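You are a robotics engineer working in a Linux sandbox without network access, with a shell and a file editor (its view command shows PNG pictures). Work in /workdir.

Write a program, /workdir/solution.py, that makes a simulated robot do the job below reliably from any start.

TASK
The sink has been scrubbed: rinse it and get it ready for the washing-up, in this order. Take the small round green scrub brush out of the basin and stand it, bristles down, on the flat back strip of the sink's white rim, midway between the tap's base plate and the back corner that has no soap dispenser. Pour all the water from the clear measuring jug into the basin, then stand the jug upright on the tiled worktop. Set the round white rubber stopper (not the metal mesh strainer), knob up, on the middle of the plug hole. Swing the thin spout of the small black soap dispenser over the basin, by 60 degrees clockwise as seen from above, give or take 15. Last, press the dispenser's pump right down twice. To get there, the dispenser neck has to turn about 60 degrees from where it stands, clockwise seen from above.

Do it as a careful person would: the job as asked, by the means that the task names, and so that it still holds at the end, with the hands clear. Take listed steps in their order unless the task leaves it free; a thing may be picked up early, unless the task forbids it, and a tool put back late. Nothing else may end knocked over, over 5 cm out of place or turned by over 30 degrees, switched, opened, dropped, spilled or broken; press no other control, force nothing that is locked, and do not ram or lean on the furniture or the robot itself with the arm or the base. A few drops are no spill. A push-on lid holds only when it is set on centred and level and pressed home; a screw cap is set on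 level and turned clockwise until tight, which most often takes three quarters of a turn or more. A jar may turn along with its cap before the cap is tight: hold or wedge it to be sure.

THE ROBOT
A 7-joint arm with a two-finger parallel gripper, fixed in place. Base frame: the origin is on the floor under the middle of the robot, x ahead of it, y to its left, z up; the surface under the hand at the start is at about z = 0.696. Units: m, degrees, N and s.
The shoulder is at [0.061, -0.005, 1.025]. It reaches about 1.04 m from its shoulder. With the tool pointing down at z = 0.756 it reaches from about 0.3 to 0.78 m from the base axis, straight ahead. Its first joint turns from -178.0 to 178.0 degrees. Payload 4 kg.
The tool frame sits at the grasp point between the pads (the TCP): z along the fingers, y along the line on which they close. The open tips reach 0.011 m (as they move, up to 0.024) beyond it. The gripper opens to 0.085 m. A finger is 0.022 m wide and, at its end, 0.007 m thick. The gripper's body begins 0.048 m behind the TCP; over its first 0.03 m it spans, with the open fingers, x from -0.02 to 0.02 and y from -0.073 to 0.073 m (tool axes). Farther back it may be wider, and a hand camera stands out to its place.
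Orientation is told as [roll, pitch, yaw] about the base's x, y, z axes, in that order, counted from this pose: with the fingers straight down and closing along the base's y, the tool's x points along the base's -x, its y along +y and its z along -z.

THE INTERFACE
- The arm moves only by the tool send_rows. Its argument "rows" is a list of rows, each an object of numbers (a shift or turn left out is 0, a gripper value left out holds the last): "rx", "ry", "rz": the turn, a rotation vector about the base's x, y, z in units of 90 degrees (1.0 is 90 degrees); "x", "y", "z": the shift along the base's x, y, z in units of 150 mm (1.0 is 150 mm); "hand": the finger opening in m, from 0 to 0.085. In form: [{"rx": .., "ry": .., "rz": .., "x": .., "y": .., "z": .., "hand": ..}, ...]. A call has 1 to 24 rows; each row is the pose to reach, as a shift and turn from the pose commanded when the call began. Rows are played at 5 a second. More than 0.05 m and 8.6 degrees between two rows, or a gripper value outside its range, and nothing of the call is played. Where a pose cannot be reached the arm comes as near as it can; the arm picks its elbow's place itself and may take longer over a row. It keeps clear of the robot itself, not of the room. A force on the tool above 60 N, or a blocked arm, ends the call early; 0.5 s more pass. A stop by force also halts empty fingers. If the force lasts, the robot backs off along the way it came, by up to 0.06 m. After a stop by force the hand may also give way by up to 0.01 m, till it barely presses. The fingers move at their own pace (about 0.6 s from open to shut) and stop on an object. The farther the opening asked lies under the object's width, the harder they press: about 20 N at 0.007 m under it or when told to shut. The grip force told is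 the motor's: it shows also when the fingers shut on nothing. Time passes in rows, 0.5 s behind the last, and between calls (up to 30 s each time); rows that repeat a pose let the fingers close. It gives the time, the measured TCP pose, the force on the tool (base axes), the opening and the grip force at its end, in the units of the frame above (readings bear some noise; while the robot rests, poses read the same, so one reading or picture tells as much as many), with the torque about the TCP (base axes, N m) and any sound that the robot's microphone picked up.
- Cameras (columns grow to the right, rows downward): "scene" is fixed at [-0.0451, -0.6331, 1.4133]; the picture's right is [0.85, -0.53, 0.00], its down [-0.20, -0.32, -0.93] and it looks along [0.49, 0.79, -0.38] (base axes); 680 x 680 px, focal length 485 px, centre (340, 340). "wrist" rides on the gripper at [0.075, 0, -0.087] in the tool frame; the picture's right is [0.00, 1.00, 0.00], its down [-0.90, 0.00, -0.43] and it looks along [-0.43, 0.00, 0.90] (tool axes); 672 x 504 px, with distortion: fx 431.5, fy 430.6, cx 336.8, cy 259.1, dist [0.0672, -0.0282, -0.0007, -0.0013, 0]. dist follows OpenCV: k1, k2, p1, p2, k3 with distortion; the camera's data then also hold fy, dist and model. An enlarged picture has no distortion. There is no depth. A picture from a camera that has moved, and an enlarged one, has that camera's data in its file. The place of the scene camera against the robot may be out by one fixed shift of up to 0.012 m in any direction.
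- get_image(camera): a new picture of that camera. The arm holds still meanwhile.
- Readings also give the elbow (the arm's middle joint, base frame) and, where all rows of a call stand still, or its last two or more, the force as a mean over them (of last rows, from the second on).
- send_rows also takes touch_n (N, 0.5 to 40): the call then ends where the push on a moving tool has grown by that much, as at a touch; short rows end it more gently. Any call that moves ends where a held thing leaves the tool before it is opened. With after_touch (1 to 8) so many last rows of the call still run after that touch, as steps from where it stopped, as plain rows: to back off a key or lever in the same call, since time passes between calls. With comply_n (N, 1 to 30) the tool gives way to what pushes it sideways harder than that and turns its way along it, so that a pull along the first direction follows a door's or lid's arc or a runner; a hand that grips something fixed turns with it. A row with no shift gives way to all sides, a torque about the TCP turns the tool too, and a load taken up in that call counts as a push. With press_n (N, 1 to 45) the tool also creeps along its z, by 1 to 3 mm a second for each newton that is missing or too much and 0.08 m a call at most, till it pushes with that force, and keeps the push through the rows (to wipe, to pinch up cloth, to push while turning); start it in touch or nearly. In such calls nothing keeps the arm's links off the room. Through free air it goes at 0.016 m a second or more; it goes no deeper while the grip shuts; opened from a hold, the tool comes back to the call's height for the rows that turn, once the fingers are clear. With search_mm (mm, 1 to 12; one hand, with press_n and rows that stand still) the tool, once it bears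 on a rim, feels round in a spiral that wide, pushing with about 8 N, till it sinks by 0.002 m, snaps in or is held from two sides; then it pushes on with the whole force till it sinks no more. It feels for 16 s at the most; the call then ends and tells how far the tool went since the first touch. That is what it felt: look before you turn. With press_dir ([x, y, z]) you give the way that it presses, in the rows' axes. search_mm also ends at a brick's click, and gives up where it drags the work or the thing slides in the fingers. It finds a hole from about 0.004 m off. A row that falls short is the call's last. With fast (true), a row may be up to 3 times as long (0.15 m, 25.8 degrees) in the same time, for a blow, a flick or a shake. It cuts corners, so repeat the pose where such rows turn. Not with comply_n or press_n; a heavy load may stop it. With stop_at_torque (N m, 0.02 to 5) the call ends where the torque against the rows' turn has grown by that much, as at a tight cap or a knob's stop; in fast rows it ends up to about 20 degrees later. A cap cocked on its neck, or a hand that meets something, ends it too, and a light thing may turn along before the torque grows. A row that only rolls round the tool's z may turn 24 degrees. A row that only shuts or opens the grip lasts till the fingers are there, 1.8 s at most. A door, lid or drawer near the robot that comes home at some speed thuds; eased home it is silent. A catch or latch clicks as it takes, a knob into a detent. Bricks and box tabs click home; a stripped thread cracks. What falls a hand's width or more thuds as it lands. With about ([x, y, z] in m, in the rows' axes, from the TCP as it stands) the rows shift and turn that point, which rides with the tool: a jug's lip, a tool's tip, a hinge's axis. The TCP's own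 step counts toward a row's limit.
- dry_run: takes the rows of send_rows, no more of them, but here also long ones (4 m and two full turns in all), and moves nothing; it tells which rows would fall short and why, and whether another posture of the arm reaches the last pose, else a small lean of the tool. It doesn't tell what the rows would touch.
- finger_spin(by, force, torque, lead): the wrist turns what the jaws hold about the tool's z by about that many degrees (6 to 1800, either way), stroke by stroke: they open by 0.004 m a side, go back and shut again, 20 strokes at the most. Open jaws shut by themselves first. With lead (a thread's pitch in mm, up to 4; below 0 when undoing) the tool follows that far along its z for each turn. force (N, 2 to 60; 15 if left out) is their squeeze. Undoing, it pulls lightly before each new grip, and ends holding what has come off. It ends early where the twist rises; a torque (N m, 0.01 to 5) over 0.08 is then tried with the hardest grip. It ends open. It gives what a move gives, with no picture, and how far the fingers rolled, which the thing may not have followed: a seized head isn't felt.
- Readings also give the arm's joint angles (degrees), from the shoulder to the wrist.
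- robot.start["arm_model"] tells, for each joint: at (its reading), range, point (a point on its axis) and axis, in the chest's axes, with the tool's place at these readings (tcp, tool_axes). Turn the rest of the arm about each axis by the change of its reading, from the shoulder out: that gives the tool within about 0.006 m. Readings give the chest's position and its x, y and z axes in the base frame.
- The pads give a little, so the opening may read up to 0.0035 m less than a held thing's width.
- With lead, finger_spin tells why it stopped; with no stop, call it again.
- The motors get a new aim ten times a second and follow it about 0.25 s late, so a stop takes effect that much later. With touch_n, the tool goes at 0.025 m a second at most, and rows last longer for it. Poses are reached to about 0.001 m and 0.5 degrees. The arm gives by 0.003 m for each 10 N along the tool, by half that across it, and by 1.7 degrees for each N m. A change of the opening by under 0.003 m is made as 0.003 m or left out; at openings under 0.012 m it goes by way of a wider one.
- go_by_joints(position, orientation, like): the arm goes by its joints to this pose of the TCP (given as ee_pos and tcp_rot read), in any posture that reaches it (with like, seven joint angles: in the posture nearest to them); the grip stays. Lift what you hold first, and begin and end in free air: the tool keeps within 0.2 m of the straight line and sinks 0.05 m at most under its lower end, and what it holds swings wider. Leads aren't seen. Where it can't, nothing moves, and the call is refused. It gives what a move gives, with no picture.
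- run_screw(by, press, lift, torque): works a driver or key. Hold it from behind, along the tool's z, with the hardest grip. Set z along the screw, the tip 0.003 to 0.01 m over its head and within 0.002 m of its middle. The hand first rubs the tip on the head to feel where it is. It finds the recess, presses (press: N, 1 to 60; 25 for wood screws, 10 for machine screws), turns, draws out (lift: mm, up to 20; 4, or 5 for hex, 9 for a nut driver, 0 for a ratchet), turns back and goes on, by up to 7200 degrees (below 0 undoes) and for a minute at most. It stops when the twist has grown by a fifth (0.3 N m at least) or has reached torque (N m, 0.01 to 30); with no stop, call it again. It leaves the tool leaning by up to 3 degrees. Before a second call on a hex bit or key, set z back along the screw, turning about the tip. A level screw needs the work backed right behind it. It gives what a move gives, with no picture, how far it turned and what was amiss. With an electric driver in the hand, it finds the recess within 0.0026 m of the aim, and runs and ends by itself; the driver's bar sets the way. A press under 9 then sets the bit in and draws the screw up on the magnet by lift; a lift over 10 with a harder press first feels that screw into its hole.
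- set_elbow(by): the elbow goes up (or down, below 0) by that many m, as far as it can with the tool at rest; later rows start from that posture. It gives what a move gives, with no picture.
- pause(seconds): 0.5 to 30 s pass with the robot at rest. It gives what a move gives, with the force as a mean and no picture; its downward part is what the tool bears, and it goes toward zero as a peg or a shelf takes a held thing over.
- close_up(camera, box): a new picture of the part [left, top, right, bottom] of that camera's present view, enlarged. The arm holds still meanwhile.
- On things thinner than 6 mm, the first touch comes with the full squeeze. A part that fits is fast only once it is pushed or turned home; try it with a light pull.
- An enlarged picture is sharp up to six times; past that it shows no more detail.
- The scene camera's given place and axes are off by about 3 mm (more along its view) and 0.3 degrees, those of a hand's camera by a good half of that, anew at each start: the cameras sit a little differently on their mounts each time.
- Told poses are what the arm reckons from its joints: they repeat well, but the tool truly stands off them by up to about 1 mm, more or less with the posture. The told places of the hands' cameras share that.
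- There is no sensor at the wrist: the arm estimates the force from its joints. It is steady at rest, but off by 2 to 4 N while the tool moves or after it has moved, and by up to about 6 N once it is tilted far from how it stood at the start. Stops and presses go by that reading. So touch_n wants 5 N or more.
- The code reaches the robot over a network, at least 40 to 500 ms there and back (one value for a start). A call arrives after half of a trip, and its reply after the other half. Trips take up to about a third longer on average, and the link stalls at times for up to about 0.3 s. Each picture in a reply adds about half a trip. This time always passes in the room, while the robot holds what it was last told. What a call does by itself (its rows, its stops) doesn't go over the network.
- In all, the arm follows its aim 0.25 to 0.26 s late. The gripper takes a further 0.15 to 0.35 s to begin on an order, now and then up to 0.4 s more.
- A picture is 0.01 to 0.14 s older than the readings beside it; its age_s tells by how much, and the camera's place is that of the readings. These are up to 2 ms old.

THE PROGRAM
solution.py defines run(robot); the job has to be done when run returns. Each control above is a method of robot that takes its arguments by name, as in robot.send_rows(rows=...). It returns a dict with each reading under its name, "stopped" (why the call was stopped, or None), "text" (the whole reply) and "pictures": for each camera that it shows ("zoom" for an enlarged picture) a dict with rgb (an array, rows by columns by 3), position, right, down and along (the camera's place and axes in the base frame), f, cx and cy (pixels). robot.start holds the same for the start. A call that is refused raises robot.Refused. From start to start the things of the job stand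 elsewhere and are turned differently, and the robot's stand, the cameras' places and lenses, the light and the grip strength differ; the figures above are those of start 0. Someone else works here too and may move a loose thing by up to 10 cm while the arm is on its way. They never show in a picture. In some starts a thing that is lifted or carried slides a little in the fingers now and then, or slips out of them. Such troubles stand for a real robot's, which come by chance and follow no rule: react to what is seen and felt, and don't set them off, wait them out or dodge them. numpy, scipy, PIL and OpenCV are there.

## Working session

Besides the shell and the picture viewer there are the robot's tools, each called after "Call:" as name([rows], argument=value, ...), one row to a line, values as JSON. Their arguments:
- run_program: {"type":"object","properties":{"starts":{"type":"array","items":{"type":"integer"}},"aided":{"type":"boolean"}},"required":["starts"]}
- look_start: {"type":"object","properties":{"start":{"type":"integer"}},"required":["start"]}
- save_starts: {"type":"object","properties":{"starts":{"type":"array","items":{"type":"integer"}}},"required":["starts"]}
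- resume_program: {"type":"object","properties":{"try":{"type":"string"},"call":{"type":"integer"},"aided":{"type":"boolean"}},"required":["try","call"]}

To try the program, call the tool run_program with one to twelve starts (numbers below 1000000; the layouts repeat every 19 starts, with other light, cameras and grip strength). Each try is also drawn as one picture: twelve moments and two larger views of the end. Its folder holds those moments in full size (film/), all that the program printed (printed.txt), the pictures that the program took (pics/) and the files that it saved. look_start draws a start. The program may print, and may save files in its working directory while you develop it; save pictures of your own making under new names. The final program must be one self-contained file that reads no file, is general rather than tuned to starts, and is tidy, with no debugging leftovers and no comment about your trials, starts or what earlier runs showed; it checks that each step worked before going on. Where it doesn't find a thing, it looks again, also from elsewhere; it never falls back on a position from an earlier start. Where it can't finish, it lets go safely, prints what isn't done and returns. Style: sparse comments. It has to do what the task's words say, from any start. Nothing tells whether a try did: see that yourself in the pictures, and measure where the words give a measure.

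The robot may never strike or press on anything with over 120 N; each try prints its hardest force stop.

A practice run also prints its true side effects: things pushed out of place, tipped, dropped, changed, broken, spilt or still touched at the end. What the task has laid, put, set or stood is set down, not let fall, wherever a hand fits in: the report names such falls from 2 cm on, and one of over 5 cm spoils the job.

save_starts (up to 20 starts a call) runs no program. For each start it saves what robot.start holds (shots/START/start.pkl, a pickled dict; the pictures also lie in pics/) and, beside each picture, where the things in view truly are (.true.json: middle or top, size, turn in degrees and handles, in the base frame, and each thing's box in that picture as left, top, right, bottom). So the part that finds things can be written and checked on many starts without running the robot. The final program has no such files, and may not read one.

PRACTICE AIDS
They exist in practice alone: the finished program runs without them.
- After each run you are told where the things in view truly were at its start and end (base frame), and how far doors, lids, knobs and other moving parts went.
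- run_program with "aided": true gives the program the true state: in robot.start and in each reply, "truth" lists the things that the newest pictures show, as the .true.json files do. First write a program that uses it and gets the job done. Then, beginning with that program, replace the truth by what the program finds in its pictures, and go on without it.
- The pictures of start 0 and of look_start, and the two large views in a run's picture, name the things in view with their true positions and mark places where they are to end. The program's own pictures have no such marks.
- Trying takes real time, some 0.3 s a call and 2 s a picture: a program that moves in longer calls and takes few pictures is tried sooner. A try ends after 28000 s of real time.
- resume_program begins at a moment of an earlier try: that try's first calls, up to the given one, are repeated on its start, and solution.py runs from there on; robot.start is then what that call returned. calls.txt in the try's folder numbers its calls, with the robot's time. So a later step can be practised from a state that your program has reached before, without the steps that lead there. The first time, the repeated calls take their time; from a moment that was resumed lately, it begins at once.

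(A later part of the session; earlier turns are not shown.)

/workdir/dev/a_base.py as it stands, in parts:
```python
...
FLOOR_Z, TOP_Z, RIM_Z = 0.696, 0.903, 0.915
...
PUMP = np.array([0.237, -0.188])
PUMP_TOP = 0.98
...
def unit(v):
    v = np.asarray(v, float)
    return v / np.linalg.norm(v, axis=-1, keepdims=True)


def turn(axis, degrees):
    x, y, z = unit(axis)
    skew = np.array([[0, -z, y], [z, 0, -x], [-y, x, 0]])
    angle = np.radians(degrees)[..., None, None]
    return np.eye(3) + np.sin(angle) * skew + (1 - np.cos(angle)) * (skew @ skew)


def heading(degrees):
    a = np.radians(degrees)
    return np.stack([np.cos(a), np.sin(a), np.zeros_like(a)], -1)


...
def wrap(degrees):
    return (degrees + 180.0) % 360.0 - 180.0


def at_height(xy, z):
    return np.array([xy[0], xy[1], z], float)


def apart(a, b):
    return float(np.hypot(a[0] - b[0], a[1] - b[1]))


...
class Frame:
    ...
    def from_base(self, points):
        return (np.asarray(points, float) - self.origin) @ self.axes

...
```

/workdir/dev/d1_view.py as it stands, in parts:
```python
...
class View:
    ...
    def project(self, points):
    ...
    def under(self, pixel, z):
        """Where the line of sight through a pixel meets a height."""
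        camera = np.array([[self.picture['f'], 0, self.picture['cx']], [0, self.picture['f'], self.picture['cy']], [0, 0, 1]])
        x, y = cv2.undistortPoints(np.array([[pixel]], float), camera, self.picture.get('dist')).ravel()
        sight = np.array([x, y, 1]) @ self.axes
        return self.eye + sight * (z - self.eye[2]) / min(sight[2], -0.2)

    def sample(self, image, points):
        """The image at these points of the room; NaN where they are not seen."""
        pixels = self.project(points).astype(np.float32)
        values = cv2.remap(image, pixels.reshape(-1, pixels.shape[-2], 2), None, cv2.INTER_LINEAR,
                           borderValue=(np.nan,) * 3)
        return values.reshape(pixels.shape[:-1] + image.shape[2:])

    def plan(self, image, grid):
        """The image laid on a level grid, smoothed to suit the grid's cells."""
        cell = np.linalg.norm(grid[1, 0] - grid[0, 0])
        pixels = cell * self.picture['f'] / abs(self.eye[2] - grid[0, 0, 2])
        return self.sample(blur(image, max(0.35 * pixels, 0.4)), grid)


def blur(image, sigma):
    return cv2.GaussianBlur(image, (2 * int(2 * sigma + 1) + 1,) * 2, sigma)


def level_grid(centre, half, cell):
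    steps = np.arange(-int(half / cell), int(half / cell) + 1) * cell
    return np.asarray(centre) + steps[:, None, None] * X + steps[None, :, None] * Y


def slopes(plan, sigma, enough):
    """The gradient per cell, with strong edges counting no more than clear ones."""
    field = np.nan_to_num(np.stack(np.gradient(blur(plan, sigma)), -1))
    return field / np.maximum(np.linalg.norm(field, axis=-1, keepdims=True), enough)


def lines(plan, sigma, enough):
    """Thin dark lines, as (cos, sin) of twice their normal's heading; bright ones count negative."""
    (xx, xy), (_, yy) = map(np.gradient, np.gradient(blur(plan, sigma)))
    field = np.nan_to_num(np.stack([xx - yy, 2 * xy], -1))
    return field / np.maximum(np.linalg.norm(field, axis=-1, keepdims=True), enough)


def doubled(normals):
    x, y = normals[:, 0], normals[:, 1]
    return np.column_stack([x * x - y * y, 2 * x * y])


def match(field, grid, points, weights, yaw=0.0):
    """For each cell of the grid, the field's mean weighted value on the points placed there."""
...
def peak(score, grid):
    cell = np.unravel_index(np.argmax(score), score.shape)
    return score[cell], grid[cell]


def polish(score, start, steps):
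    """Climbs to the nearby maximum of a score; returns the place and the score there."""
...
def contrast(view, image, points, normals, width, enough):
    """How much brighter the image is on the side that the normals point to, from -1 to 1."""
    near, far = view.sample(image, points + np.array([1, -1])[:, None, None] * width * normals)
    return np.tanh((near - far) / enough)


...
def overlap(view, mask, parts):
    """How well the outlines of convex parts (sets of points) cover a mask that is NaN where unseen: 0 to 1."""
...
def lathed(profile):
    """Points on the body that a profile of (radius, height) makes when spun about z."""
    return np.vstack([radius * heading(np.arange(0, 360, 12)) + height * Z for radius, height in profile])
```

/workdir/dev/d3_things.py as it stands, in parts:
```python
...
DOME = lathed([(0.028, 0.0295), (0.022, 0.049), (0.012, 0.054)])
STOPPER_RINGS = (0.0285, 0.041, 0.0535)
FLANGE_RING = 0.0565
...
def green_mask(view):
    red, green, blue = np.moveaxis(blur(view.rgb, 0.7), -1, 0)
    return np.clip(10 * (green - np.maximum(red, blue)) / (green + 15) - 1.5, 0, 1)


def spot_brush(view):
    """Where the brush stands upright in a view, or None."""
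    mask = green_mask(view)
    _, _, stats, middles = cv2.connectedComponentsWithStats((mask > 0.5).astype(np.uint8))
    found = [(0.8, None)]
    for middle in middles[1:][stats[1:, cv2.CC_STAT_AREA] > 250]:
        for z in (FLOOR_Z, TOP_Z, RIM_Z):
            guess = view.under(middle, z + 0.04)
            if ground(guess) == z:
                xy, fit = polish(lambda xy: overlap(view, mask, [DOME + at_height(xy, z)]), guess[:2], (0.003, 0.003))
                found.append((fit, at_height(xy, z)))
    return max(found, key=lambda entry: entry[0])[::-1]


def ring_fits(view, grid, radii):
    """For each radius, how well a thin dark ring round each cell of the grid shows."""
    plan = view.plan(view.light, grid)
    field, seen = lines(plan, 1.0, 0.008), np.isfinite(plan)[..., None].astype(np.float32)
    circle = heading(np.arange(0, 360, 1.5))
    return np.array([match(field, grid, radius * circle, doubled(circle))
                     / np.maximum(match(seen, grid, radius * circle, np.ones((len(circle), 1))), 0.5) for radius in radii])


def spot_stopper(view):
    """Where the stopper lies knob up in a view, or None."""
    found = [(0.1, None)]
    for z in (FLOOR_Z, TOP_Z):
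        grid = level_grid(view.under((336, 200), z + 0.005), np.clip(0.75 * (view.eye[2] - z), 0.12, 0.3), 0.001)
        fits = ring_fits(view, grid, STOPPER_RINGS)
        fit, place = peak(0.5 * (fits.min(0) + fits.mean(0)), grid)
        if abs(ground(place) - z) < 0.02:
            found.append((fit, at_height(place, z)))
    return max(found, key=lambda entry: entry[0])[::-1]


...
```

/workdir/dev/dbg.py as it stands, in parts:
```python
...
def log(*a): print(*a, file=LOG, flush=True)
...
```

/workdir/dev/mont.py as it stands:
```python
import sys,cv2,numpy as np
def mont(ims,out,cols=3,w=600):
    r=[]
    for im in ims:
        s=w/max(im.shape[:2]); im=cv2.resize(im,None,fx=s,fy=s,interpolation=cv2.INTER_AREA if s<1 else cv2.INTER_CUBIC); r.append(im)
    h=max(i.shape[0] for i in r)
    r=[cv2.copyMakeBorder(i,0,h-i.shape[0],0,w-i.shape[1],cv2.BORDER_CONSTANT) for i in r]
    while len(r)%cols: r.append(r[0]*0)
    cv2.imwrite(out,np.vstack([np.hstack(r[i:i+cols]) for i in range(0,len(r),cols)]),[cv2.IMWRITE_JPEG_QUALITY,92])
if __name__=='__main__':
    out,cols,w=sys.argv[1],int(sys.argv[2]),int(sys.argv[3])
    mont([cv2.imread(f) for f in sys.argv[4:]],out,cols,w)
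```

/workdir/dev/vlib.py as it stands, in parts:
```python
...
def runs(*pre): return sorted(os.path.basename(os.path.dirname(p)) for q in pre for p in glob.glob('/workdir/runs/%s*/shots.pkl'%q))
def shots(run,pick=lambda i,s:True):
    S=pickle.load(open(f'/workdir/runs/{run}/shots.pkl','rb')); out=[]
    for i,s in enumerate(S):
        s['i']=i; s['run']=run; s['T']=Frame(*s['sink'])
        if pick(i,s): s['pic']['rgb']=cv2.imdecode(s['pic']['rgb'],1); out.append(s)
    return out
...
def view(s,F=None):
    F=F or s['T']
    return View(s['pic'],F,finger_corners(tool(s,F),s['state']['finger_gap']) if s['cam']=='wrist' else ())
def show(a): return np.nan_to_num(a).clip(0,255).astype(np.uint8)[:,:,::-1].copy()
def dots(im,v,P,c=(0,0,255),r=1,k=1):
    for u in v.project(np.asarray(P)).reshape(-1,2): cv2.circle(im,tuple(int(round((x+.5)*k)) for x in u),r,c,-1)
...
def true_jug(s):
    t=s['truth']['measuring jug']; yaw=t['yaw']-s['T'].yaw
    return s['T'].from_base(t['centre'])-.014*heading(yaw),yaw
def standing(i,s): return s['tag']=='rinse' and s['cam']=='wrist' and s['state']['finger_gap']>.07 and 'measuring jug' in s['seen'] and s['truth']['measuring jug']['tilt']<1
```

View /workdir/my/a.png

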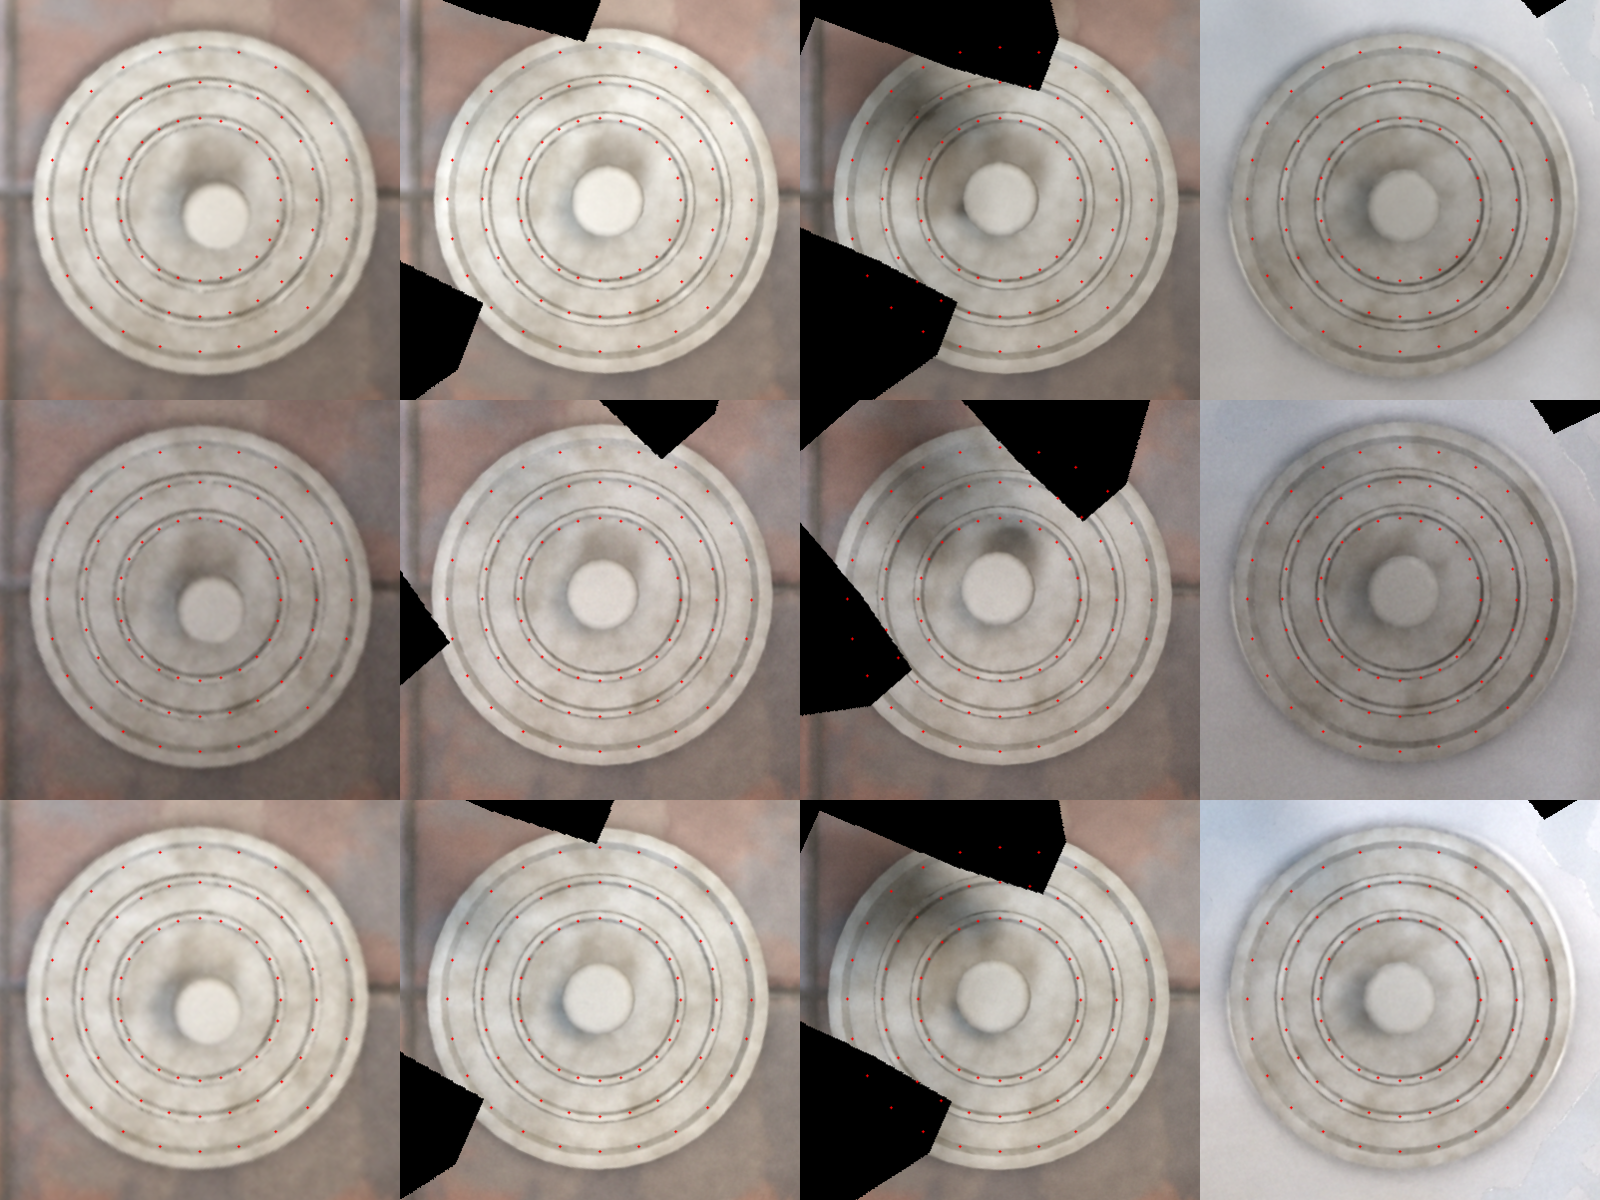

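```bash
cd /workdir/dev && cat > v8.py <<'EOF'
exec(open('vlib.py').read())
import collections
circle=heading(np.arange(0,360,1.5))
def fields(plan):
    g=slopes(plan,.7,.012); d=np.stack([g[...,0]**2-g[...,1]**2,2*g[...,0]*g[...,1]],-1)
    return dict(a=(lines(plan,1.5,.003),[[.029],[.042],[.0535]]),b=(lines(plan,1.9,.002),[[.029],[.042],[.0535]]),
      c=(d,[[.027,.029,.031],[.04,.042,.044],[.052,.055],[.059,.060,.061]]))
R=collections.defaultdict(list)
for run in runs('008','009','010')[int(sys.argv[1])::2]:
    for s in shots(run,lambda i,s:s['cam']=='wrist' and s['state']['finger_gap']>.055 and s['state']['grip_force']<5 and (s['tag']=='set_stopper' or i in(2,4,9,11))):
        v=view(s); t=s['truth']['rubber sink stopper']; c=s['T'].from_base(t['centre'])
        z=t['foot_top_z'][0] if s['tag']=='set_stopper' else FLOOR_Z if s['i']<5 else TOP_Z
        grid=level_grid(v.under((336,200),z+.005),np.clip(.75*(v.eye[2]-z),.12,.3),.001); plan=v.plan(v.light,grid); seen=np.isfinite(plan)[...,None].astype(np.float32)
        near=np.linalg.norm(grid[...,:2]-c[:2],axis=2)<.02
        for k,(f,bands) in fields(plan).items():
            fits=[]
            for b in bands:
                P=np.vstack([r*circle for r in b]); fits.append(match(f,grid,P,doubled(unit(P)))/np.maximum(match(seen,grid,P,np.ones((len(P),1))),.5))
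            fits=np.array(fits); sc=.5*(fits.min(0)+fits.mean(0))
            if s['tag']=='set_stopper': fit,p=peak(sc*near,grid); R[k+' true'].append((*(p-c)[:2]*1000,fit))
            fit,p=peak(sc*~near,grid); R[k+(' hole' if apart(p,(0,0))<.02 else ' false')].append((fit,))
for k,a in sorted(R.items()):
    a=np.array(a); print(k,len(a),'mean',a.mean(0).round(2),'sd',a.std(0).round(2),'min',a.min(0).round(2),'max',a.max(0).round(2))
EOF
export OMP_NUM_THREADS=1 OPENBLAS_NUM_THREADS=1; (python3 v8.py 0 > /tmp/a.txt 2>&1 & python3 v8.py 1 > /tmp/b.txt 2>&1; wait); cat /tmp/a.txt /tmp/b.txt | sort | cut -c1-200 | head -60
```

```text
a false 83 mean [0.23] sd [0.03] min [0.16] max [0.32]
a false 87 mean [0.23] sd [0.04] min [0.16] max [0.35]
a true 43 mean [-0.6  -0.25  0.63] sd [1.64 1.37 0.13] min [-3.58 -3.18  0.29] max [2.87 2.65 0.84]
a true 44 mean [-0.26 -0.58  0.63] sd [1.26 1.27 0.14] min [-2.85 -3.4   0.3 ] max [2.05 2.4  0.87]
b false 83 mean [0.25] sd [0.03] min [0.18] max [0.32]
b false 87 mean [0.25] sd [0.03] min [0.18] max [0.35]
b true 43 mean [-0.22  0.07  0.79] sd [1.13 1.14 0.08] min [-2.35 -3.18  0.49] max [2.78 2.33 0.9 ]
b true 44 mean [-0.11 -0.28  0.78] sd [1.14 1.29 0.1 ] min [-2.21 -3.4   0.48] max [1.6  2.55 0.92]
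c false 66 mean [0.31] sd [0.07] min [0.17] max [0.53]
c false 71 mean [0.32] sd [0.08] min [0.13] max [0.5]
c hole 16 mean [0.51] sd [0.12] min [0.31] max [0.64]
c hole 17 mean [0.49] sd [0.14] min [0.3] max [0.63]
c true 43 mean [-0.41  0.14  0.65] sd [1.52 1.23 0.04] min [-3.98 -2.32  0.53] max [2.87 2.89 0.73]
c true 44 mean [-0.29 -0.44  0.65] sd [1.4  1.3  0.05] min [-3.33 -3.09  0.51] max [2.34 2.4  0.74]
```

```bash
cd /workdir/dev && python3 - <<'EOF'
s=open('v8.py').read()
a=s.index('    return dict(a='); b=s.index('R=coll')
s=s[:a]+"    return dict(a=(lines(plan,2.2,.001),[[.029],[.042],[.0535]]),b=(lines(plan,2.0,.001),[[.029],[.0415],[.053]]),c=(lines(plan,2.0,.001),[[.0295],[.042],[.054]]))\n"+s[b:]
open('v8.py','w').write(s)
EOF
export OMP_NUM_THREADS=1 OPENBLAS_NUM_THREADS=1; (python3 v8.py 0 > /tmp/a.txt 2>&1 & python3 v8.py 1 > /tmp/b.txt 2>&1; wait); cat /tmp/a.txt /tmp/b.txt | sort | cut -c1-200 | head -60
```

```text
a false 83 mean [0.27] sd [0.02] min [0.22] max [0.33]
a false 87 mean [0.28] sd [0.03] min [0.21] max [0.38]
a true 43 mean [-0.2   0.28  0.8 ] sd [1.1  1.08 0.1 ] min [-2.35 -2.18  0.39] max [2.78 2.33 0.91]
a true 44 mean [-0.01 -0.08  0.77] sd [1.2  1.29 0.13] min [-2.21 -3.4   0.31] max [2.34 2.55 0.92]
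b false 83 mean [0.27] sd [0.03] min [0.22] max [0.34]
b false 87 mean [0.27] sd [0.03] min [0.22] max [0.36]
b true 43 mean [-0.22  0.12  0.84] sd [1.19 1.17 0.07] min [-2.35 -3.18  0.68] max [2.78 2.33 0.94]
b true 44 mean [-0.06 -0.14  0.84] sd [1.15 1.21 0.07] min [-2.21 -3.09  0.69] max [1.6  2.55 0.93]
c false 83 mean [0.27] sd [0.03] min [0.21] max [0.37]
c false 87 mean [0.27] sd [0.03] min [0.21] max [0.37]
c true 43 mean [-0.27  0.14  0.69] sd [1.29 1.18 0.14] min [-2.63 -2.18  0.3 ] max [2.78 2.33 0.85]
c true 44 mean [-0.06 -0.44  0.65] sd [1.28 1.35 0.2 ] min [-2.66 -3.4   0.22] max [2.34 2.55 0.88]
```

```bash
cd /workdir/dev && python3 - <<'EOF'
s=open('d3_things.py').read()
s=s.replace("(0.0285, 0.041, 0.0535)","(0.029, 0.0415, 0.053)").replace("lines(plan, 1.0, 0.008)","lines(plan, 2.0, 0.001)").replace("found = [(0.1, None)]","found = [(0.5, None)]")
s=s.replace("""    return np.clip(10 * (green - np.maximum(red, blue)) / (green + 15) - 1.5, 0, 1)""","""    return np.clip(10 * (green - np.maximum(red, blue)) / (green + 15) - 1.5, 0, 1)""")
s=s.replace("""    _, _, stats, middles = cv2.connectedComponentsWithStats((mask > 0.5).astype(np.uint8))
    found = [(0.8, None)]
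    for middle in middles[1:][stats[1:, cv2.CC_STAT_AREA] > 250]:
        for z in (FLOOR_Z, TOP_Z, RIM_Z):
            guess = view.under(middle, z + 0.04)
""","""    _, labels, stats, middles = cv2.connectedComponentsWithStats((mask > 0.5).astype(np.uint8))
    found = [(0.8, None)]
    for label in 1 + np.flatnonzero(stats[1:, cv2.CC_STAT_AREA] > 250):
        red, _, blue = view.rgb[labels == label].mean(0)
        for z in (FLOOR_Z, TOP_Z, RIM_Z) if blue < 0.95 * red else ():   # the sponge is a bluer green
            guess = view.under(middles[label], z + 0.04)
""")
open('d3_things.py','w').write(s)
EOF
cat > d4_jug.py <<'EOF'


# ---------------------------------------------------------------- finding the jug

JUG_RIM_Z = 1.047
JUG_LIP = 0.07

Jug = namedtuple("Jug", "centre yaw")


def jug_rim():
    """Points on the rim of a jug whose handle points along x, and their outward normals."""
    angle = np.arange(0, 360, 2.0)
    points = (0.0592 + 0.011 * np.exp(-((angle - 180) / 16.5) ** 2))[:, None] * heading(angle)
    return points + JUG_RIM_Z * Z, unit(np.cross(np.roll(points, -1, 0) - np.roll(points, 1, 0), Z))


RIM_POINTS, RIM_NORMALS = jug_rim()
HANDLE_POINTS = np.array([(x, y, 1.034) for y in (0.0103, -0.0103) for x in np.linspace(0.064, 0.09, 14)])
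HANDLE_NORMALS = -np.sign(HANDLE_POINTS[:, 1:2]) * Y


def jug_fit(view, image, jug):
    """How well the bright rim and handle of a jug at this pose show in a smoothed image."""
    axes, foot = turn(Z, jug.yaw), at_height(jug.centre, 0)
    rim = RIM_POINTS @ axes.T + foot + np.array([0, 0.003, -0.003])[:, None, None] * (RIM_NORMALS @ axes.T)
    line, outside, inside = view.sample(image, rim)
    bright = np.tanh((line - 0.25 * (outside + inside) - 0.5 * np.maximum(outside, inside)) / 0.08)
    handle = contrast(view, image, HANDLE_POINTS @ axes.T + foot, HANDLE_NORMALS @ axes.T, 0.002, 0.1)
    return np.nansum(bright) / max(np.isfinite(bright).sum(), 100), np.nansum(handle) / len(handle)


def fit_jug(views, jug):
    """The jug's pose near a guess, and how well its rim shows there."""
    images = [blur(view.white, 0.35 / np.linalg.norm(view.eye - at_height(jug.centre, JUG_RIM_Z)) ** 0.7) for view in views]

    def fits(pose):
        return np.mean([jug_fit(view, image, Jug(pose, pose[2])) for view, image in zip(views, images)], 0)

    pose = (*jug.centre[:2], jug.yaw)
    for steps in ((0.002, 0.002, 5), (0.0007, 0.0007, 2)):
        pose, _ = polish(lambda pose: fits(pose) @ (1, 0.3), pose, steps)
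    return Jug(at_height(pose, TOP_Z), pose[2]), fits(pose)


def spot_jug(views, near, half):
    """The jug that stands upright within a square round a place, or None."""
    grid = level_grid(at_height(near, JUG_RIM_Z), half + 0.075, 0.00125)
    field = -sum(lines(view.plan(view.white, grid), 1.0, 0.012) for view in views) / len(views)
    found = []
    for yaw in range(0, 360, 9):
        fit, place = peak(match(field, grid, RIM_POINTS, doubled(RIM_NORMALS @ turn(Z, yaw).T), yaw), grid)
        found.append((fit, *place[:2], yaw))
    fit, x, y, yaw = max(found)
    return *fit_jug(views, Jug((x, y), yaw)), fit
EOF
sed -i 's/yaw=t\[.yaw.\]-s\[.T.\].yaw\n//; s/-.014\*heading(yaw),yaw/-.015*heading(yaw),yaw/' vlib.py
cat > v9.py <<'EOF'
exec(open('vlib.py').read())
import collections
R=collections.defaultdict(list)
for run in runs(*sys.argv[2:])[int(sys.argv[1])::2]:
    for s in shots(run,lambda i,s:standing(i,s) or i in (1,4,8)):
        v=view(s); c,yaw=true_jug(s); t0=time.time()
        if s['tag']!='rinse':
            jug,fits,fit=spot_jug([v],v.under((336,200),JUG_RIM_Z),.2)
            if apart(jug.centre,c)>.02: R['false'].append((*fits,fit))
            continue
        jug,fits,fit=spot_jug([v],(-.27,.6),.2); d=np.linalg.norm(v.eye-at_height(c,1.047))
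        e=(*(jug.centre-c)[:2]*1000,wrap(jug.yaw-yaw),*fits,fit)
        if np.hypot(*e[:2])>6 or abs(e[2])>4 or fits[0]<.3: print(run,s['i'],'d %.2f'%d,np.round(e,2))
        if np.hypot(*e[:2])<6 and abs(e[2])<10: R['far' if d>.33 else 'mid' if d>.245 else 'near' if d>.15 else 'close'].append(e)
        R['time'].append((time.time()-t0,))
for k,a in sorted(R.items()):
    a=np.array(a); print(k,len(a),'mean',a.mean(0).round(2),'sd',a.std(0).round(2),'min',a.min(0).round(2),'max',a.max(0).round(2))
EOF
cat > two.sh <<'EOF'
#!/bin/bash
export OMP_NUM_THREADS=1 OPENBLAS_NUM_THREADS=1; f=$1; shift
(python3 $f 0 "$@" > /tmp/a.txt 2>&1 & python3 $f 1 "$@" > /tmp/b.txt 2>&1; wait); cat /tmp/a.txt /tmp/b.txt | sed -E 's/ +/ /g' | cut -c1-220 | head -${N:-50}
EOF
chmod +x two.sh; ./two.sh v9.py 008 009 010
```

```text
008_start22 11 d 0.27 [ 1.22 0.07 51.35 0.54 0.12 0.68]
008_start22 13 d 0.14 [ 0.63 -0.13 96.6 0.69 0.07 0.46]
008_start24 12 d 0.19 [-0.4 1.55 -9.64 0.77 0.24 0.5 ]
008_start24 13 d 0.14 [ 0.03 0.94 87.34 0.65 0.07 0.43]
009_start26 13 d 0.14 [-0.25 0.1 88.55 0.67 0.42 0.46]
009_start28 21 d 0.45 [ 0.7 2. -45.25 0.62 0.09 0.38]
009_start32 13 d 0.15 [ 0.52 -1.98 26.01 0.68 0.13 0.39]
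009_start34 12 d 0.19 [ 2.56 1.09 32.13 0.76 0.11 0.51]
009_start34 13 d 0.14 [ 2.08 1.38 126.73 0.49 0.16 0.36]
009_start36 13 d 0.15 [ 1.91 0.42 -105.97 0.57 0. 0.28]
010_start28 19 d 0.19 [ 1.53 0.72 18.6 0.72 -0. 0.45]
010_start28 20 d 0.15 [ 0.52 0.8 105.57 0.54 0. 0.3 ]
010_start33 18 d 0.15 [ -45.63 -67.74 -108.09 0.1 0.03 0.25]
010_start40 13 d 0.14 [-0.96 -2.01 97.54 0.76 0. 0.37]
010_start40 17 d 0.19 [-0.26 -0. 75.01 0.92 0.49 0.5 ]
010_start40 18 d 0.15 [ -0.35 0.85 103.52 0.63 0. 0.3 ]
close 2 mean [-1.75 0.66 0.43 0.86 0.04 0.42] sd [1.73 0.98 0.3 0.01 0.01 0.01] min [-3.48 -0.31 0.13 0.85 0.02 0.41] max [-0.02 1.64 0.73 0.87 0.05 0.44]
false 33 mean [0.05 0.11 0.14] sd [0.08 0.23 0.18] min [-0.1 -0.16 0. ] max [0.29 0.85 0.44]
far 24 mean [ 0.64 -0.1 -0.15 0.86 0.9 0.9 ] sd [0.96 1.45 0.41 0.04 0.09 0.05] min [-1.44 -3.26 -0.78 0.8 0.69 0.78] max [2.16 2.54 0.93 0.94 0.99 0.97]
mid 49 mean [ 1.11 -0.13 0. 0.85 0.92 0.85] sd [0.99 1.22 0.47 0.1 0.09 0.07] min [-2.45 -2.14 -1.07 0.46 0.61 0.59] max [3.09 2.46 0.93 0.97 1. 0.96]
near 13 mean [ 0.27 -0.22 -0.35 0.84 0.54 0.56] sd [1.14 1.13 2.77 0.09 0.41 0.1 ] min [-3.01 -2.27 -9.64 0.69 0. 0.41] max [1.79 1.55 1.76 0.96 0.97 0.73]
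time 103 mean [0.69] sd [0.14] min [0.57] max [1.02]
008_start21 13 d 0.14 [ 0.71 0.13 81.44 0.74 0.43 0.42]
008_start23 13 d 0.14 [-0.71 -0.82 37.21 0.81 0.14 0.47]
008_start25 13 d 0.14 [ 0.52 0.47 92.54 0.68 0. 0.43]
009_start27 12 d 0.21 [ 0.42 -0.39 -9.35 0.79 -0.07 0.62]
009_start27 13 d 0.15 [ -0.77 -0.36 -22.34 0.87 0.44 0.45]
009_start27 16 d 0.28 [-1.56 0.12 7.47 0.61 0.39 0.81]
009_start29 13 d 0.14 [ -0.45 1.18 -21.74 0.72 0.14 0.43]
010_start31 18 d 0.15 [ 0.89 0.83 105.16 0.58 0. 0.3 ]
010_start39 17 d 0.19 [ 0.26 0.9 91.5 0.64 0.01 0.43]
010_start39 18 d 0.15 [ 0.49 0.54 104. 0.52 0. 0.25]
close 6 mean [-0.77 -0.16 -0.13 0.82 0.04 0.42] sd [1.29 0.77 0.76 0.09 0.05 0.04] min [-3.31 -1.42 -1.01 0.66 0. 0.35] max [0.89 0.94 1.08 0.92 0.14 0.47]
false 30 mean [0.07 0.05 0.15] sd [0.08 0.17 0.17] min [-0.01 -0.23 0. ] max [0.28 0.48 0.44]
far 23 mean [-0.14 0.26 -0.02 0.85 0.9 0.88] sd [0.86 1.06 0.39 0.06 0.07 0.06] min [-1.46 -1.53 -0.73 0.73 0.76 0.69] max [1.84 2.15 0.6 0.95 1. 0.96]
mid 46 mean [-0.56 0.15 0.24 0.87 0.91 0.88] sd [1.23 1.16 1.18 0.08 0.11 0.05] min [-3.25 -1.88 -1.22 0.61 0.39 0.77] max [2.21 2.23 7.47 0.96 1. 0.97]
near 12 mean [-0.09 0.15 -0.74 0.87 0.61 0.66] sd [1.13 0.91 2.62 0.09 0.41 0.1 ] min [-3.26 -1.21 -9.35 0.65 -0.07 0.42] max [1.36 1.48 0.64 0.97 0.99 0.79]
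time 95 mean [0.65] sd [0.13] min [0.56] max [1.03]
```

```bash
cd /workdir/dev && python3 - <<'EOF'
s=open('d4_jug.py').read()
a=s.index('def jug_fit')
s=s[:a]+'''def fit_jug(view, jug):
    """The jug's pose near a guess, and how well its bright rim and handle show there."""
    image = blur(view.white, 0.35 / np.linalg.norm(view.eye - at_height(jug.centre, JUG_RIM_Z)) ** 0.7)
    across = RIM_POINTS + np.array([0, 0.003, -0.003])[:, None, None] * RIM_NORMALS

    def fit(pose):
        axes, foot = turn(Z, pose[2]), at_height(pose, 0)
        line, outside, inside = view.sample(image, across @ axes.T + foot)
        rim = np.tanh((line - 0.25 * (outside + inside) - 0.5 * np.maximum(outside, inside)) / 0.08)
        handle = contrast(view, image, HANDLE_POINTS @ axes.T + foot, HANDLE_NORMALS @ axes.T, 0.002, 0.1)
        return (np.nansum(rim) + 2 * np.nansum(handle)) / max(np.isfinite(rim).sum() + 2 * np.isfinite(handle).sum(), 100)

    pose = (*jug.centre[:2], jug.yaw)
    for steps in ((0.002, 0.002, 5), (0.0007, 0.0007, 2)):
        pose, best = polish(fit, pose, steps)
    return Jug(at_height(pose, TOP_Z), pose[2]), best


def spot_jug(view):
    """The jug that stands upright in a view, or None."""
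    grid = level_grid(view.under((336, 220), JUG_RIM_Z), 0.3, 0.00125)
    field = -lines(view.plan(view.white, grid), 1.0, 0.012)
    guesses = []
    for yaw in range(0, 360, 9):
        fit, place = peak(match(field, grid, RIM_POINTS, doubled(RIM_NORMALS @ turn(Z, yaw).T), yaw), grid)
        guesses.append((fit, yaw, place))
    guesses.sort(key=lambda guess: -guess[0])
    return max((fit_jug(view, Jug(place, yaw)) for _, yaw, place in guesses[:12]), key=lambda found: found[1])


def water_depth(view, jug):
    """The depth at which a bluish disc of water shows best in the jug, and how clearly."""
    red, green, blue = np.moveaxis(blur(view.rgb, 1.2), -1, 0)
    tint = np.log((green + blue + 20) / (2 * red + 20)) - TINT * blur(view.light, 1.2)
    circle = heading(np.arange(0, 360, 4.0))
    depths = np.arange(0.012, 0.11, 0.002)
    shows = np.array([np.nanmean(contrast(view, tint, jug.centre + depth * Z + (0.0485 + 0.06 * depth) * circle, -circle, 0.003, 0.05))
             for depth in depths])
    return depths[shows.argmax()], shows.max()
'''
open('d4_jug.py','w').write(s)
EOF
cat > v9.py <<'EOF'
exec(open('vlib.py').read())
import collections
R=collections.defaultdict(list)
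for run in runs(*sys.argv[2:])[int(sys.argv[1])::2]:
    poured=False; last=None
    for s in shots(run,lambda i,s:s['tag']=='rinse' or i in (1,4,8)):
        poured|=s['cam']=='scene'
        if s['tag']=='rinse' and not standing(0,s): continue
        v=view(s); c,yaw=true_jug(s); t0=time.time()
        if s['tag']!='rinse':
            jug,fit=spot_jug(v)
            if apart(jug.centre,c)>.02: R['false'].append((fit,))
            continue
        d=np.linalg.norm(v.eye-at_height(c,1.047))
        jug,fit=spot_jug(v) if d>.245 else fit_jug(v,last)
        if d>.245: last=jug
        else: R['moved'].append((fit_jug(v,Jug(last.centre+.02*heading(s['i']*77.),last.yaw))[1],))
        e=(*(jug.centre-c)[:2]*1000,wrap(jug.yaw-yaw),fit)
        if np.hypot(*e[:2])>6 or abs(e[2])>4 or fit<.5: print(run,s['i'],'d %.2f'%d,np.round(e,2))
        if np.hypot(*e[:2])<6 and abs(e[2])<10: R['far' if d>.33 else 'mid' if d>.245 else 'near' if d>.16 else 'close'].append(e)
        R['time'].append((time.time()-t0,))
        if d>.245:
          for TINT in (0,.3,.6):
            w=water_depth(v,jug); R['water %s %s'%(TINT,'poured' if poured and run!='009_start28' else 'full')].append(w)
for k,a in sorted(R.items()):
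    a=np.array(a); print(k,len(a),'mean',a.mean(0).round(2),'sd',a.std(0).round(2),'min',a.min(0).round(2),'max',a.max(0).round(2))
EOF
./two.sh v9.py 008 009 010
```

```text
010_start40 12 d 0.19 [-0.22 -2.15 6.22 0.64]
close 14 mean [0.33 0.11 0.26 0.83] sd [1.33 1. 1.24 0.08] min [-3.38 -1.94 -1.83 0.64] max [2.2 1.64 1.78 0.93]
false 33 mean [0.1] sd [0.12] min [0.] max [0.44]
far 25 mean [ 0.64 -0.02 -0.12 0.87] sd [0.93 1.48 0.42 0.04] min [-1.41 -3.27 -0.76 0.8 ] max [2.16 2.57 0.94 0.95]
mid 50 mean [ 1.11 -0.12 0.01 0.86] sd [0.98 1.21 0.48 0.08] min [-2.46 -2.16 -1.07 0.56] max [3.1 2.45 0.94 0.97]
moved 28 mean [0.08] sd [0.12] min [-0.07] max [0.39]
near 14 mean [ 0.39 -0.04 0.42 0.84] sd [1.3 1.19 1.69 0.1 ] min [-3.08 -2.15 -1.12 0.64] max [2.62 1.95 6.22 0.96]
time 103 mean [1.37] sd [0.84] min [0.04] max [2.36]
water 0 full 45 mean [0.04 0.73] sd [0. 0.14] min [0.04 0.53] max [0.05 0.99]
water 0 poured 30 mean [0.01 0.49] sd [0. 0.24] min [0.01 0.19] max [0.01 0.94]
water 0.3 full 45 mean [0.05 0.69] sd [0. 0.15] min [0.04 0.48] max [0.05 0.99]
water 0.3 poured 30 mean [0.05 0.26] sd [0.04 0.24] min [0.01 0.02] max [0.11 0.79]
water 0.6 full 45 mean [0.05 0.62] sd [0. 0.19] min [0.04 0.27] max [0.05 1. ]
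water 0.6 poured 30 mean [0.06 0.08] sd [0.04 0.15] min [ 0.02 -0.22] max [0.11 0.48]
008_start21 12 d 0.19 [ 0.6 0.31 -5.84 0.77]
close 13 mean [-0.3 0.04 -0.19 0.86] sd [1.11 0.79 0.67 0.06] min [-3.3 -1.44 -1.71 0.7 ] max [0.99 1.19 0.99 0.94]
false 30 mean [0.13] sd [0.13] min [0.] max [0.43]
far 23 mean [-0.14 0.26 -0.04 0.87] sd [0.86 1.06 0.38 0.05] min [-1.45 -1.53 -0.75 0.77] max [1.81 2.15 0.57 0.95]
mid 46 mean [-0.56 0.15 0.06 0.89] sd [1.22 1.17 0.49 0.06] min [-3.24 -1.9 -1.19 0.72] max [2.2 2.25 0.9 0.97]
moved 26 mean [0.06] sd [0.12] min [-0.09] max [0.36]
near 13 mean [-0.09 0.22 -0.42 0.87] sd [1.07 0.88 1.61 0.09] min [-3.28 -1.22 -5.84 0.64] max [1.09 1.5 0.97 0.97]
time 95 mean [1.33] sd [0.85] min [0.04] max [2.38]
water 0 full 39 mean [0.04 0.77] sd [0. 0.14] min [0.04 0.55] max [0.05 0.99]
water 0 poured 30 mean [0.01 0.49] sd [0. 0.22] min [0.01 0.17] max [0.01 0.92]
water 0.3 full 39 mean [0.05 0.7 ] sd [0. 0.15] min [0.04 0.5 ] max [0.05 0.99]
water 0.3 poured 30 mean [0.04 0.2 ] sd [0.04 0.2 ] min [ 0.01 -0.02] max [0.11 0.71]
water 0.6 full 39 mean [0.05 0.61] sd [0. 0.2] min [0.04 0.25] max [0.06 1. ]
water 0.6 poured 30 mean [0.08 0.03] sd [0.03 0.13] min [ 0.02 -0.22] max [0.11 0.39]
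```

```bash
cd /workdir/dev; cat > x.py <<'EOF'
exec(open('vlib.py').read())
ims=[]
for run in ('008_start20','009_start33','010_start31'):
    for s in shots(run,lambda i,s:s['tag']=='swing_spout'):
        v=view(s); im=show(v.rgb); now=s['truth']['dispenser neck']['now']; c=s['T'].from_base(s['truth']['soap pump']['handles'][0])
        dots(im,v,[at_height(c,z)+r*heading(150.+now) for r,z in ((0,.98),(.016,.968),(.058,.986),(.092,.964))],r=2); ims.append(label(im[:380,100:572].copy(),now))
        print(c,now,v.eye)
mont(ims,'../my/a.png',4,420)
EOF
python3 x.py
```

```text
[ 0.237 -0.188  0.979] 60.0 [ 0.1819 -0.1791  1.2032]
[ 0.237 -0.188  0.979] 60.0 [ 0.0814 -0.1765  1.1775]
[ 0.237 -0.188  0.979] 1.4 [ 0.181  -0.1805  1.2034]
[ 0.237 -0.188  0.979] 1.4 [ 0.0814 -0.1775  1.1775]
[ 0.237 -0.188  0.979] 60.0 [ 0.1774 -0.1786  1.2027]
[ 0.237 -0.188  0.979] 60.0 [ 0.0783 -0.1764  1.1761]
[ 0.237 -0.188  0.979] 1.2 [ 0.1779 -0.1791  1.202 ]
[ 0.237 -0.188  0.979] 1.2 [ 0.0778 -0.1774  1.1757]
[ 0.237 -0.188  0.979] 60.0 [ 0.1798 -0.1799  1.2023]
[ 0.237 -0.188  0.979] 60.0 [ 0.0805 -0.1772  1.177 ]
[ 0.237 -0.188  0.979] 4.1 [ 0.18   -0.1799  1.2024]
[ 0.237 -0.188  0.979] 4.1 [ 0.0814 -0.1779  1.1778]
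```

View /workdir/my/a.png

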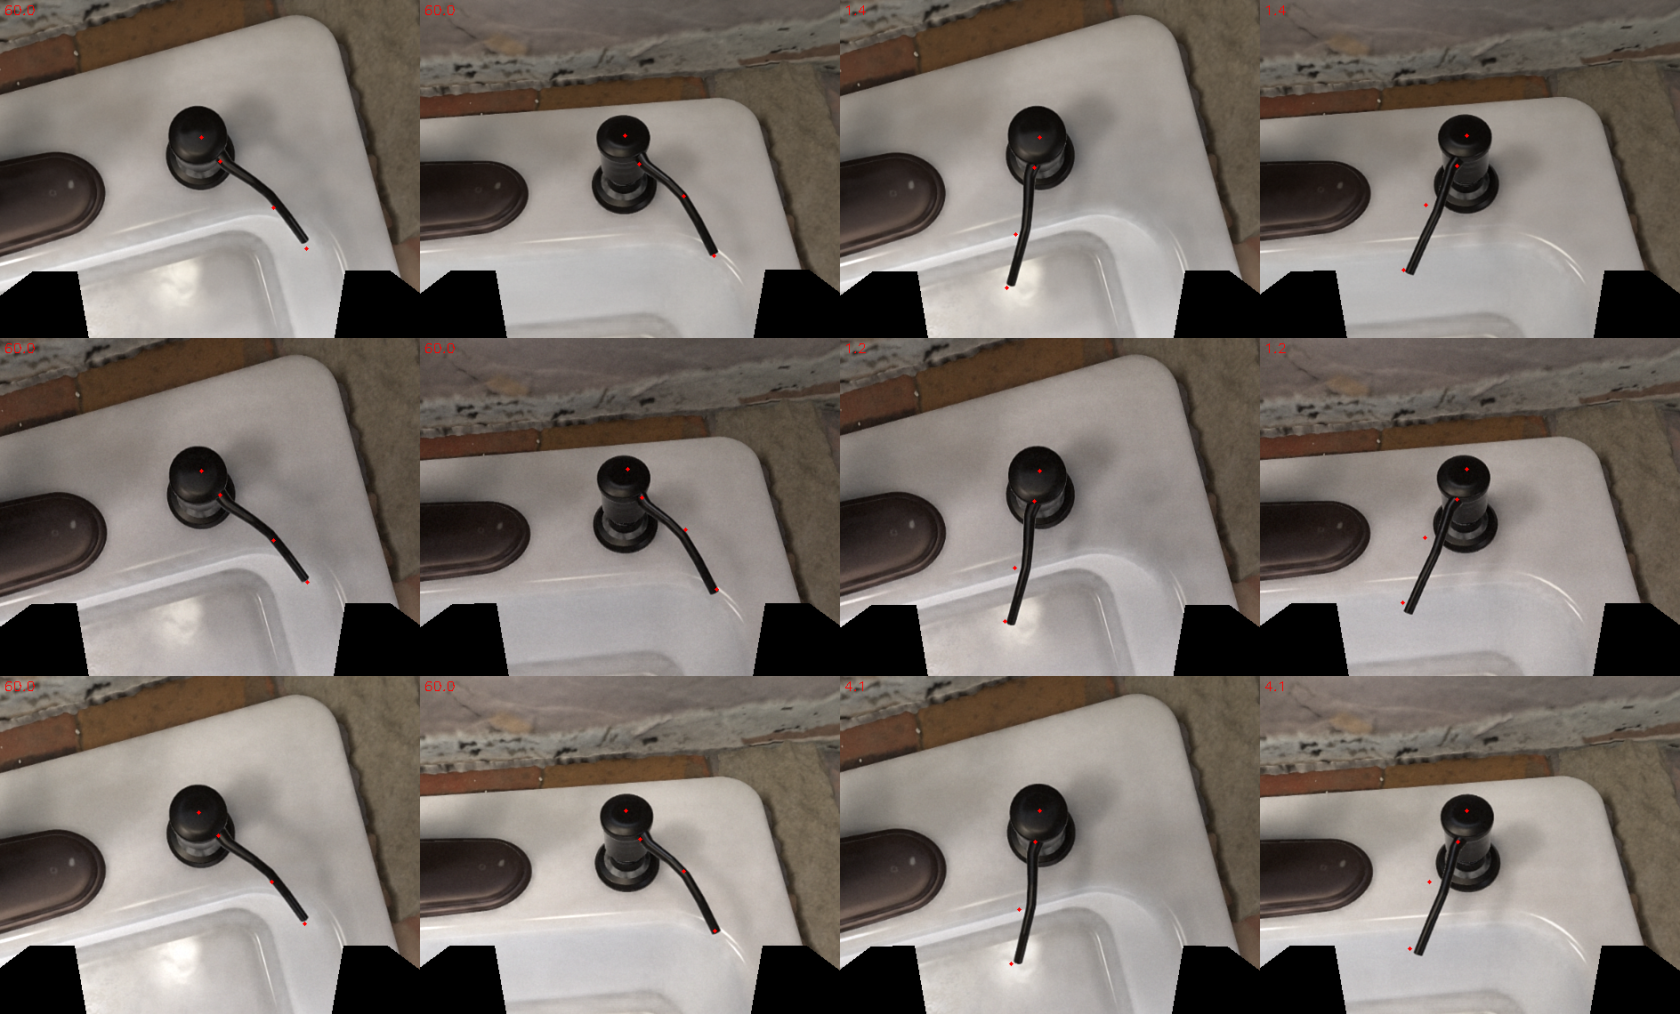

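```bash
cd /workdir/dev && cat > v10.py <<'EOF'
exec(open('vlib.py').read())
def dark(v): 
    return np.clip(4*(np.nanpercentile(v.light,80)-blur(v.light,.6))-2.3,0,1)
D=[]
for run in runs('008','009','010')[::2]:
    for s in shots(run,lambda i,s:s['tag']=='swing_spout'):
        v=view(s); D.append((v,dark(v),150+s['truth']['dispenser neck']['now']))
BODY=lambda p:[lathed([(p[0],p[1]),(p[0],p[2]),(p[0]*.6,.98)]),lathed([(p[3],.92),(p[3],.96)]),lathed([(p[4],.915),(p[4],p[5])])]
def near(v,m):
    k=np.zeros(m.shape,np.uint8); cv2.fillConvexPoly(k,cv2.convexHull(v.project(lathed([(.035,.915),(.026,.985)])+at_height(PUMP,0)).astype(np.int32)),1); return np.where(k>0,m,np.nan)
M=[near(v,m) for v,m,_ in D]; C=[PUMP]*len(D); p=np.array([.0165,.96,.974,.014,.024,.921])
for it in range(2):
    C=[polish(lambda q:sum(overlap(D[j][0],M[j],[b+at_height(q,0) for b in BODY(p)]) for j in (i//2*2,i//2*2+1)),C[i],(.001,.001))[0] for i in range(len(D))]
    p,sc=polish(lambda p:np.mean([overlap(v,m,[b+at_height(c,0) for b in BODY(p)]) for (v,_,_),m,c in zip(D,M,C)]),p,(.001,.003,.002,.001,.001,.002)); print(p,sc,np.mean(C,0),np.std(C,0))
B=[blur(m,3) for _,m,_ in D]
for r in (.02,.03,.04,.05,.06,.07,.08,.087,.093):
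    best=max((np.nanmean([v.sample(b,(at_height(c,0)+turn(Z,a)@(r,y,z))[None])[0] for (v,_,a),b,c in zip(D,B,C)]),y,z) for y in np.arange(-.01,.0101,.001) for z in np.arange(.955,.995,.001))
    print(r,np.round(best,3))
EOF
python3 v10.py
```

```text
[0.0169 0.9692 0.9745 0.0112 0.0254 0.917 ] 0.8797072768211365 [ 0.2372 -0.188 ] [0.0015 0.0014]
[0.017  0.9694 0.9743 0.011  0.0254 0.9171] 0.8830898404121399 [ 0.2373 -0.1879] [0.0013 0.0014]
0.02 [1.    0.001 0.959]
0.03 [0.99  0.002 0.967]
0.04 [0.947 0.003 0.973]
0.05 [0.929 0.005 0.971]
0.06 [0.902 0.006 0.968]
0.07 [0.911 0.005 0.965]
0.08 [0.89  0.004 0.961]
0.087 [0.893 0.004 0.957]
0.093 [0.387 0.004 0.956]
```

```bash
cd /workdir/dev && cat > d5_pump.py <<'EOF'


# ---------------------------------------------------------------- finding the dispenser

PUMP_BODY = [lathed([(0.017, 0.969), (0.017, 0.974), (0.01, PUMP_TOP)]), lathed([(0.011, 0.92), (0.011, 0.97)]),
             lathed([(0.0254, RIM_Z), (0.0254, 0.917)])]
SPOUT_REACH, SPOUT_Z = 0.055, 0.97
SPOUT = np.vstack([np.linspace((0.036, -0.0005, 0.972), (SPOUT_REACH, 0, SPOUT_Z), 10),
                   np.linspace((SPOUT_REACH, 0, SPOUT_Z), (0.086, -0.004, 0.958), 16)[1:]])


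def spot_pump(views):
    """The dispenser's axis and the heading of its spout, or None."""
    darks = [np.clip(4 * (np.nanpercentile(view.light, 80) - blur(view.light, 0.6)) - 2.3, 0, 1) for view in views]

    def body(xy):
        return np.mean([overlap(view, dark, [part + at_height(xy, 0) for part in PUMP_BODY])
                        for view, dark in zip(views, darks)])

    centre, fit = polish(body, PUMP, (0.004, 0.004))
    angles = np.arange(0, 360, 0.5)
    across = SPOUT + np.array([0, 0.006, -0.006])[:, None, None, None] * Y
    points = across @ turn(Z, angles).transpose(0, 2, 1) + at_height(centre, 0)
    samples = np.nan_to_num([view.sample(blur(dark, 2.5), points) for view, dark in zip(views, darks)])
    shows = (samples[:, 0] - samples[:, 1:].mean(1)).mean((0, 2))
    return centre, angles[shows.argmax()], fit, shows.max()
EOF
cat > v11.py <<'EOF'
exec(open('vlib.py').read())
E=[];E1=[]
for run in runs(*sys.argv[2:])[int(sys.argv[1])::2]:
    S=shots(run,lambda i,s:s['tag']=='swing_spout')
    for k in range(0,len(S),2):
        c,a,fit,sh=spot_pump([view(s) for s in S[k:k+2]]); now=S[k]['truth']['dispenser neck']['now']
        E.append((*(c-(.237,-.188))*1000,a-150-now,fit,sh,now))
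a=np.array(E)
for a in (a[a[:,-1]>30],a[a[:,-1]<30]): print(len(a),'mean',a.mean(0).round(2),'sd',a.std(0).round(2),'min',a.min(0).round(2),'max',a.max(0).round(2))
EOF
./two.sh v11.py 008 009 010
```

```text
11 mean [ 0.26 -0.09 5.82 0.67 0.89 60. ] sd [1.45 1.36 0.39 0.01 0.05 0. ] min [-1.75 -3.34 5. 0.65 0.74 60. ] max [ 2.99 1.46 6.5 0.69 0.92 60. ]
11 mean [0.36 0.3 5.51 0.68 0.86 1.63] sd [1.4 1.49 0.19 0.01 0.01 1.42] min [-1.62 -3.02 5.2 0.68 0.84 -1.2 ] max [2.73 2.79 5.9 0.69 0.88 4.8 ]
10 mean [ 0.18 -0.12 5.8 0.67 0.91 60. ] sd [0.97 1.42 0.24 0.01 0.01 0. ] min [-1.5 -2.58 5.5 0.65 0.88 60. ] max [ 1.7 2. 6. 0.69 0.92 60. ]
10 mean [ 0.02 -0.02 5.59 0.68 0.86 0.56] sd [1. 1.23 0.35 0.01 0.01 2.31] min [-1.61 -2.11 5.2 0.67 0.83 -3.4 ] max [1.4 2. 6.4 0.69 0.88 4.1 ]
```

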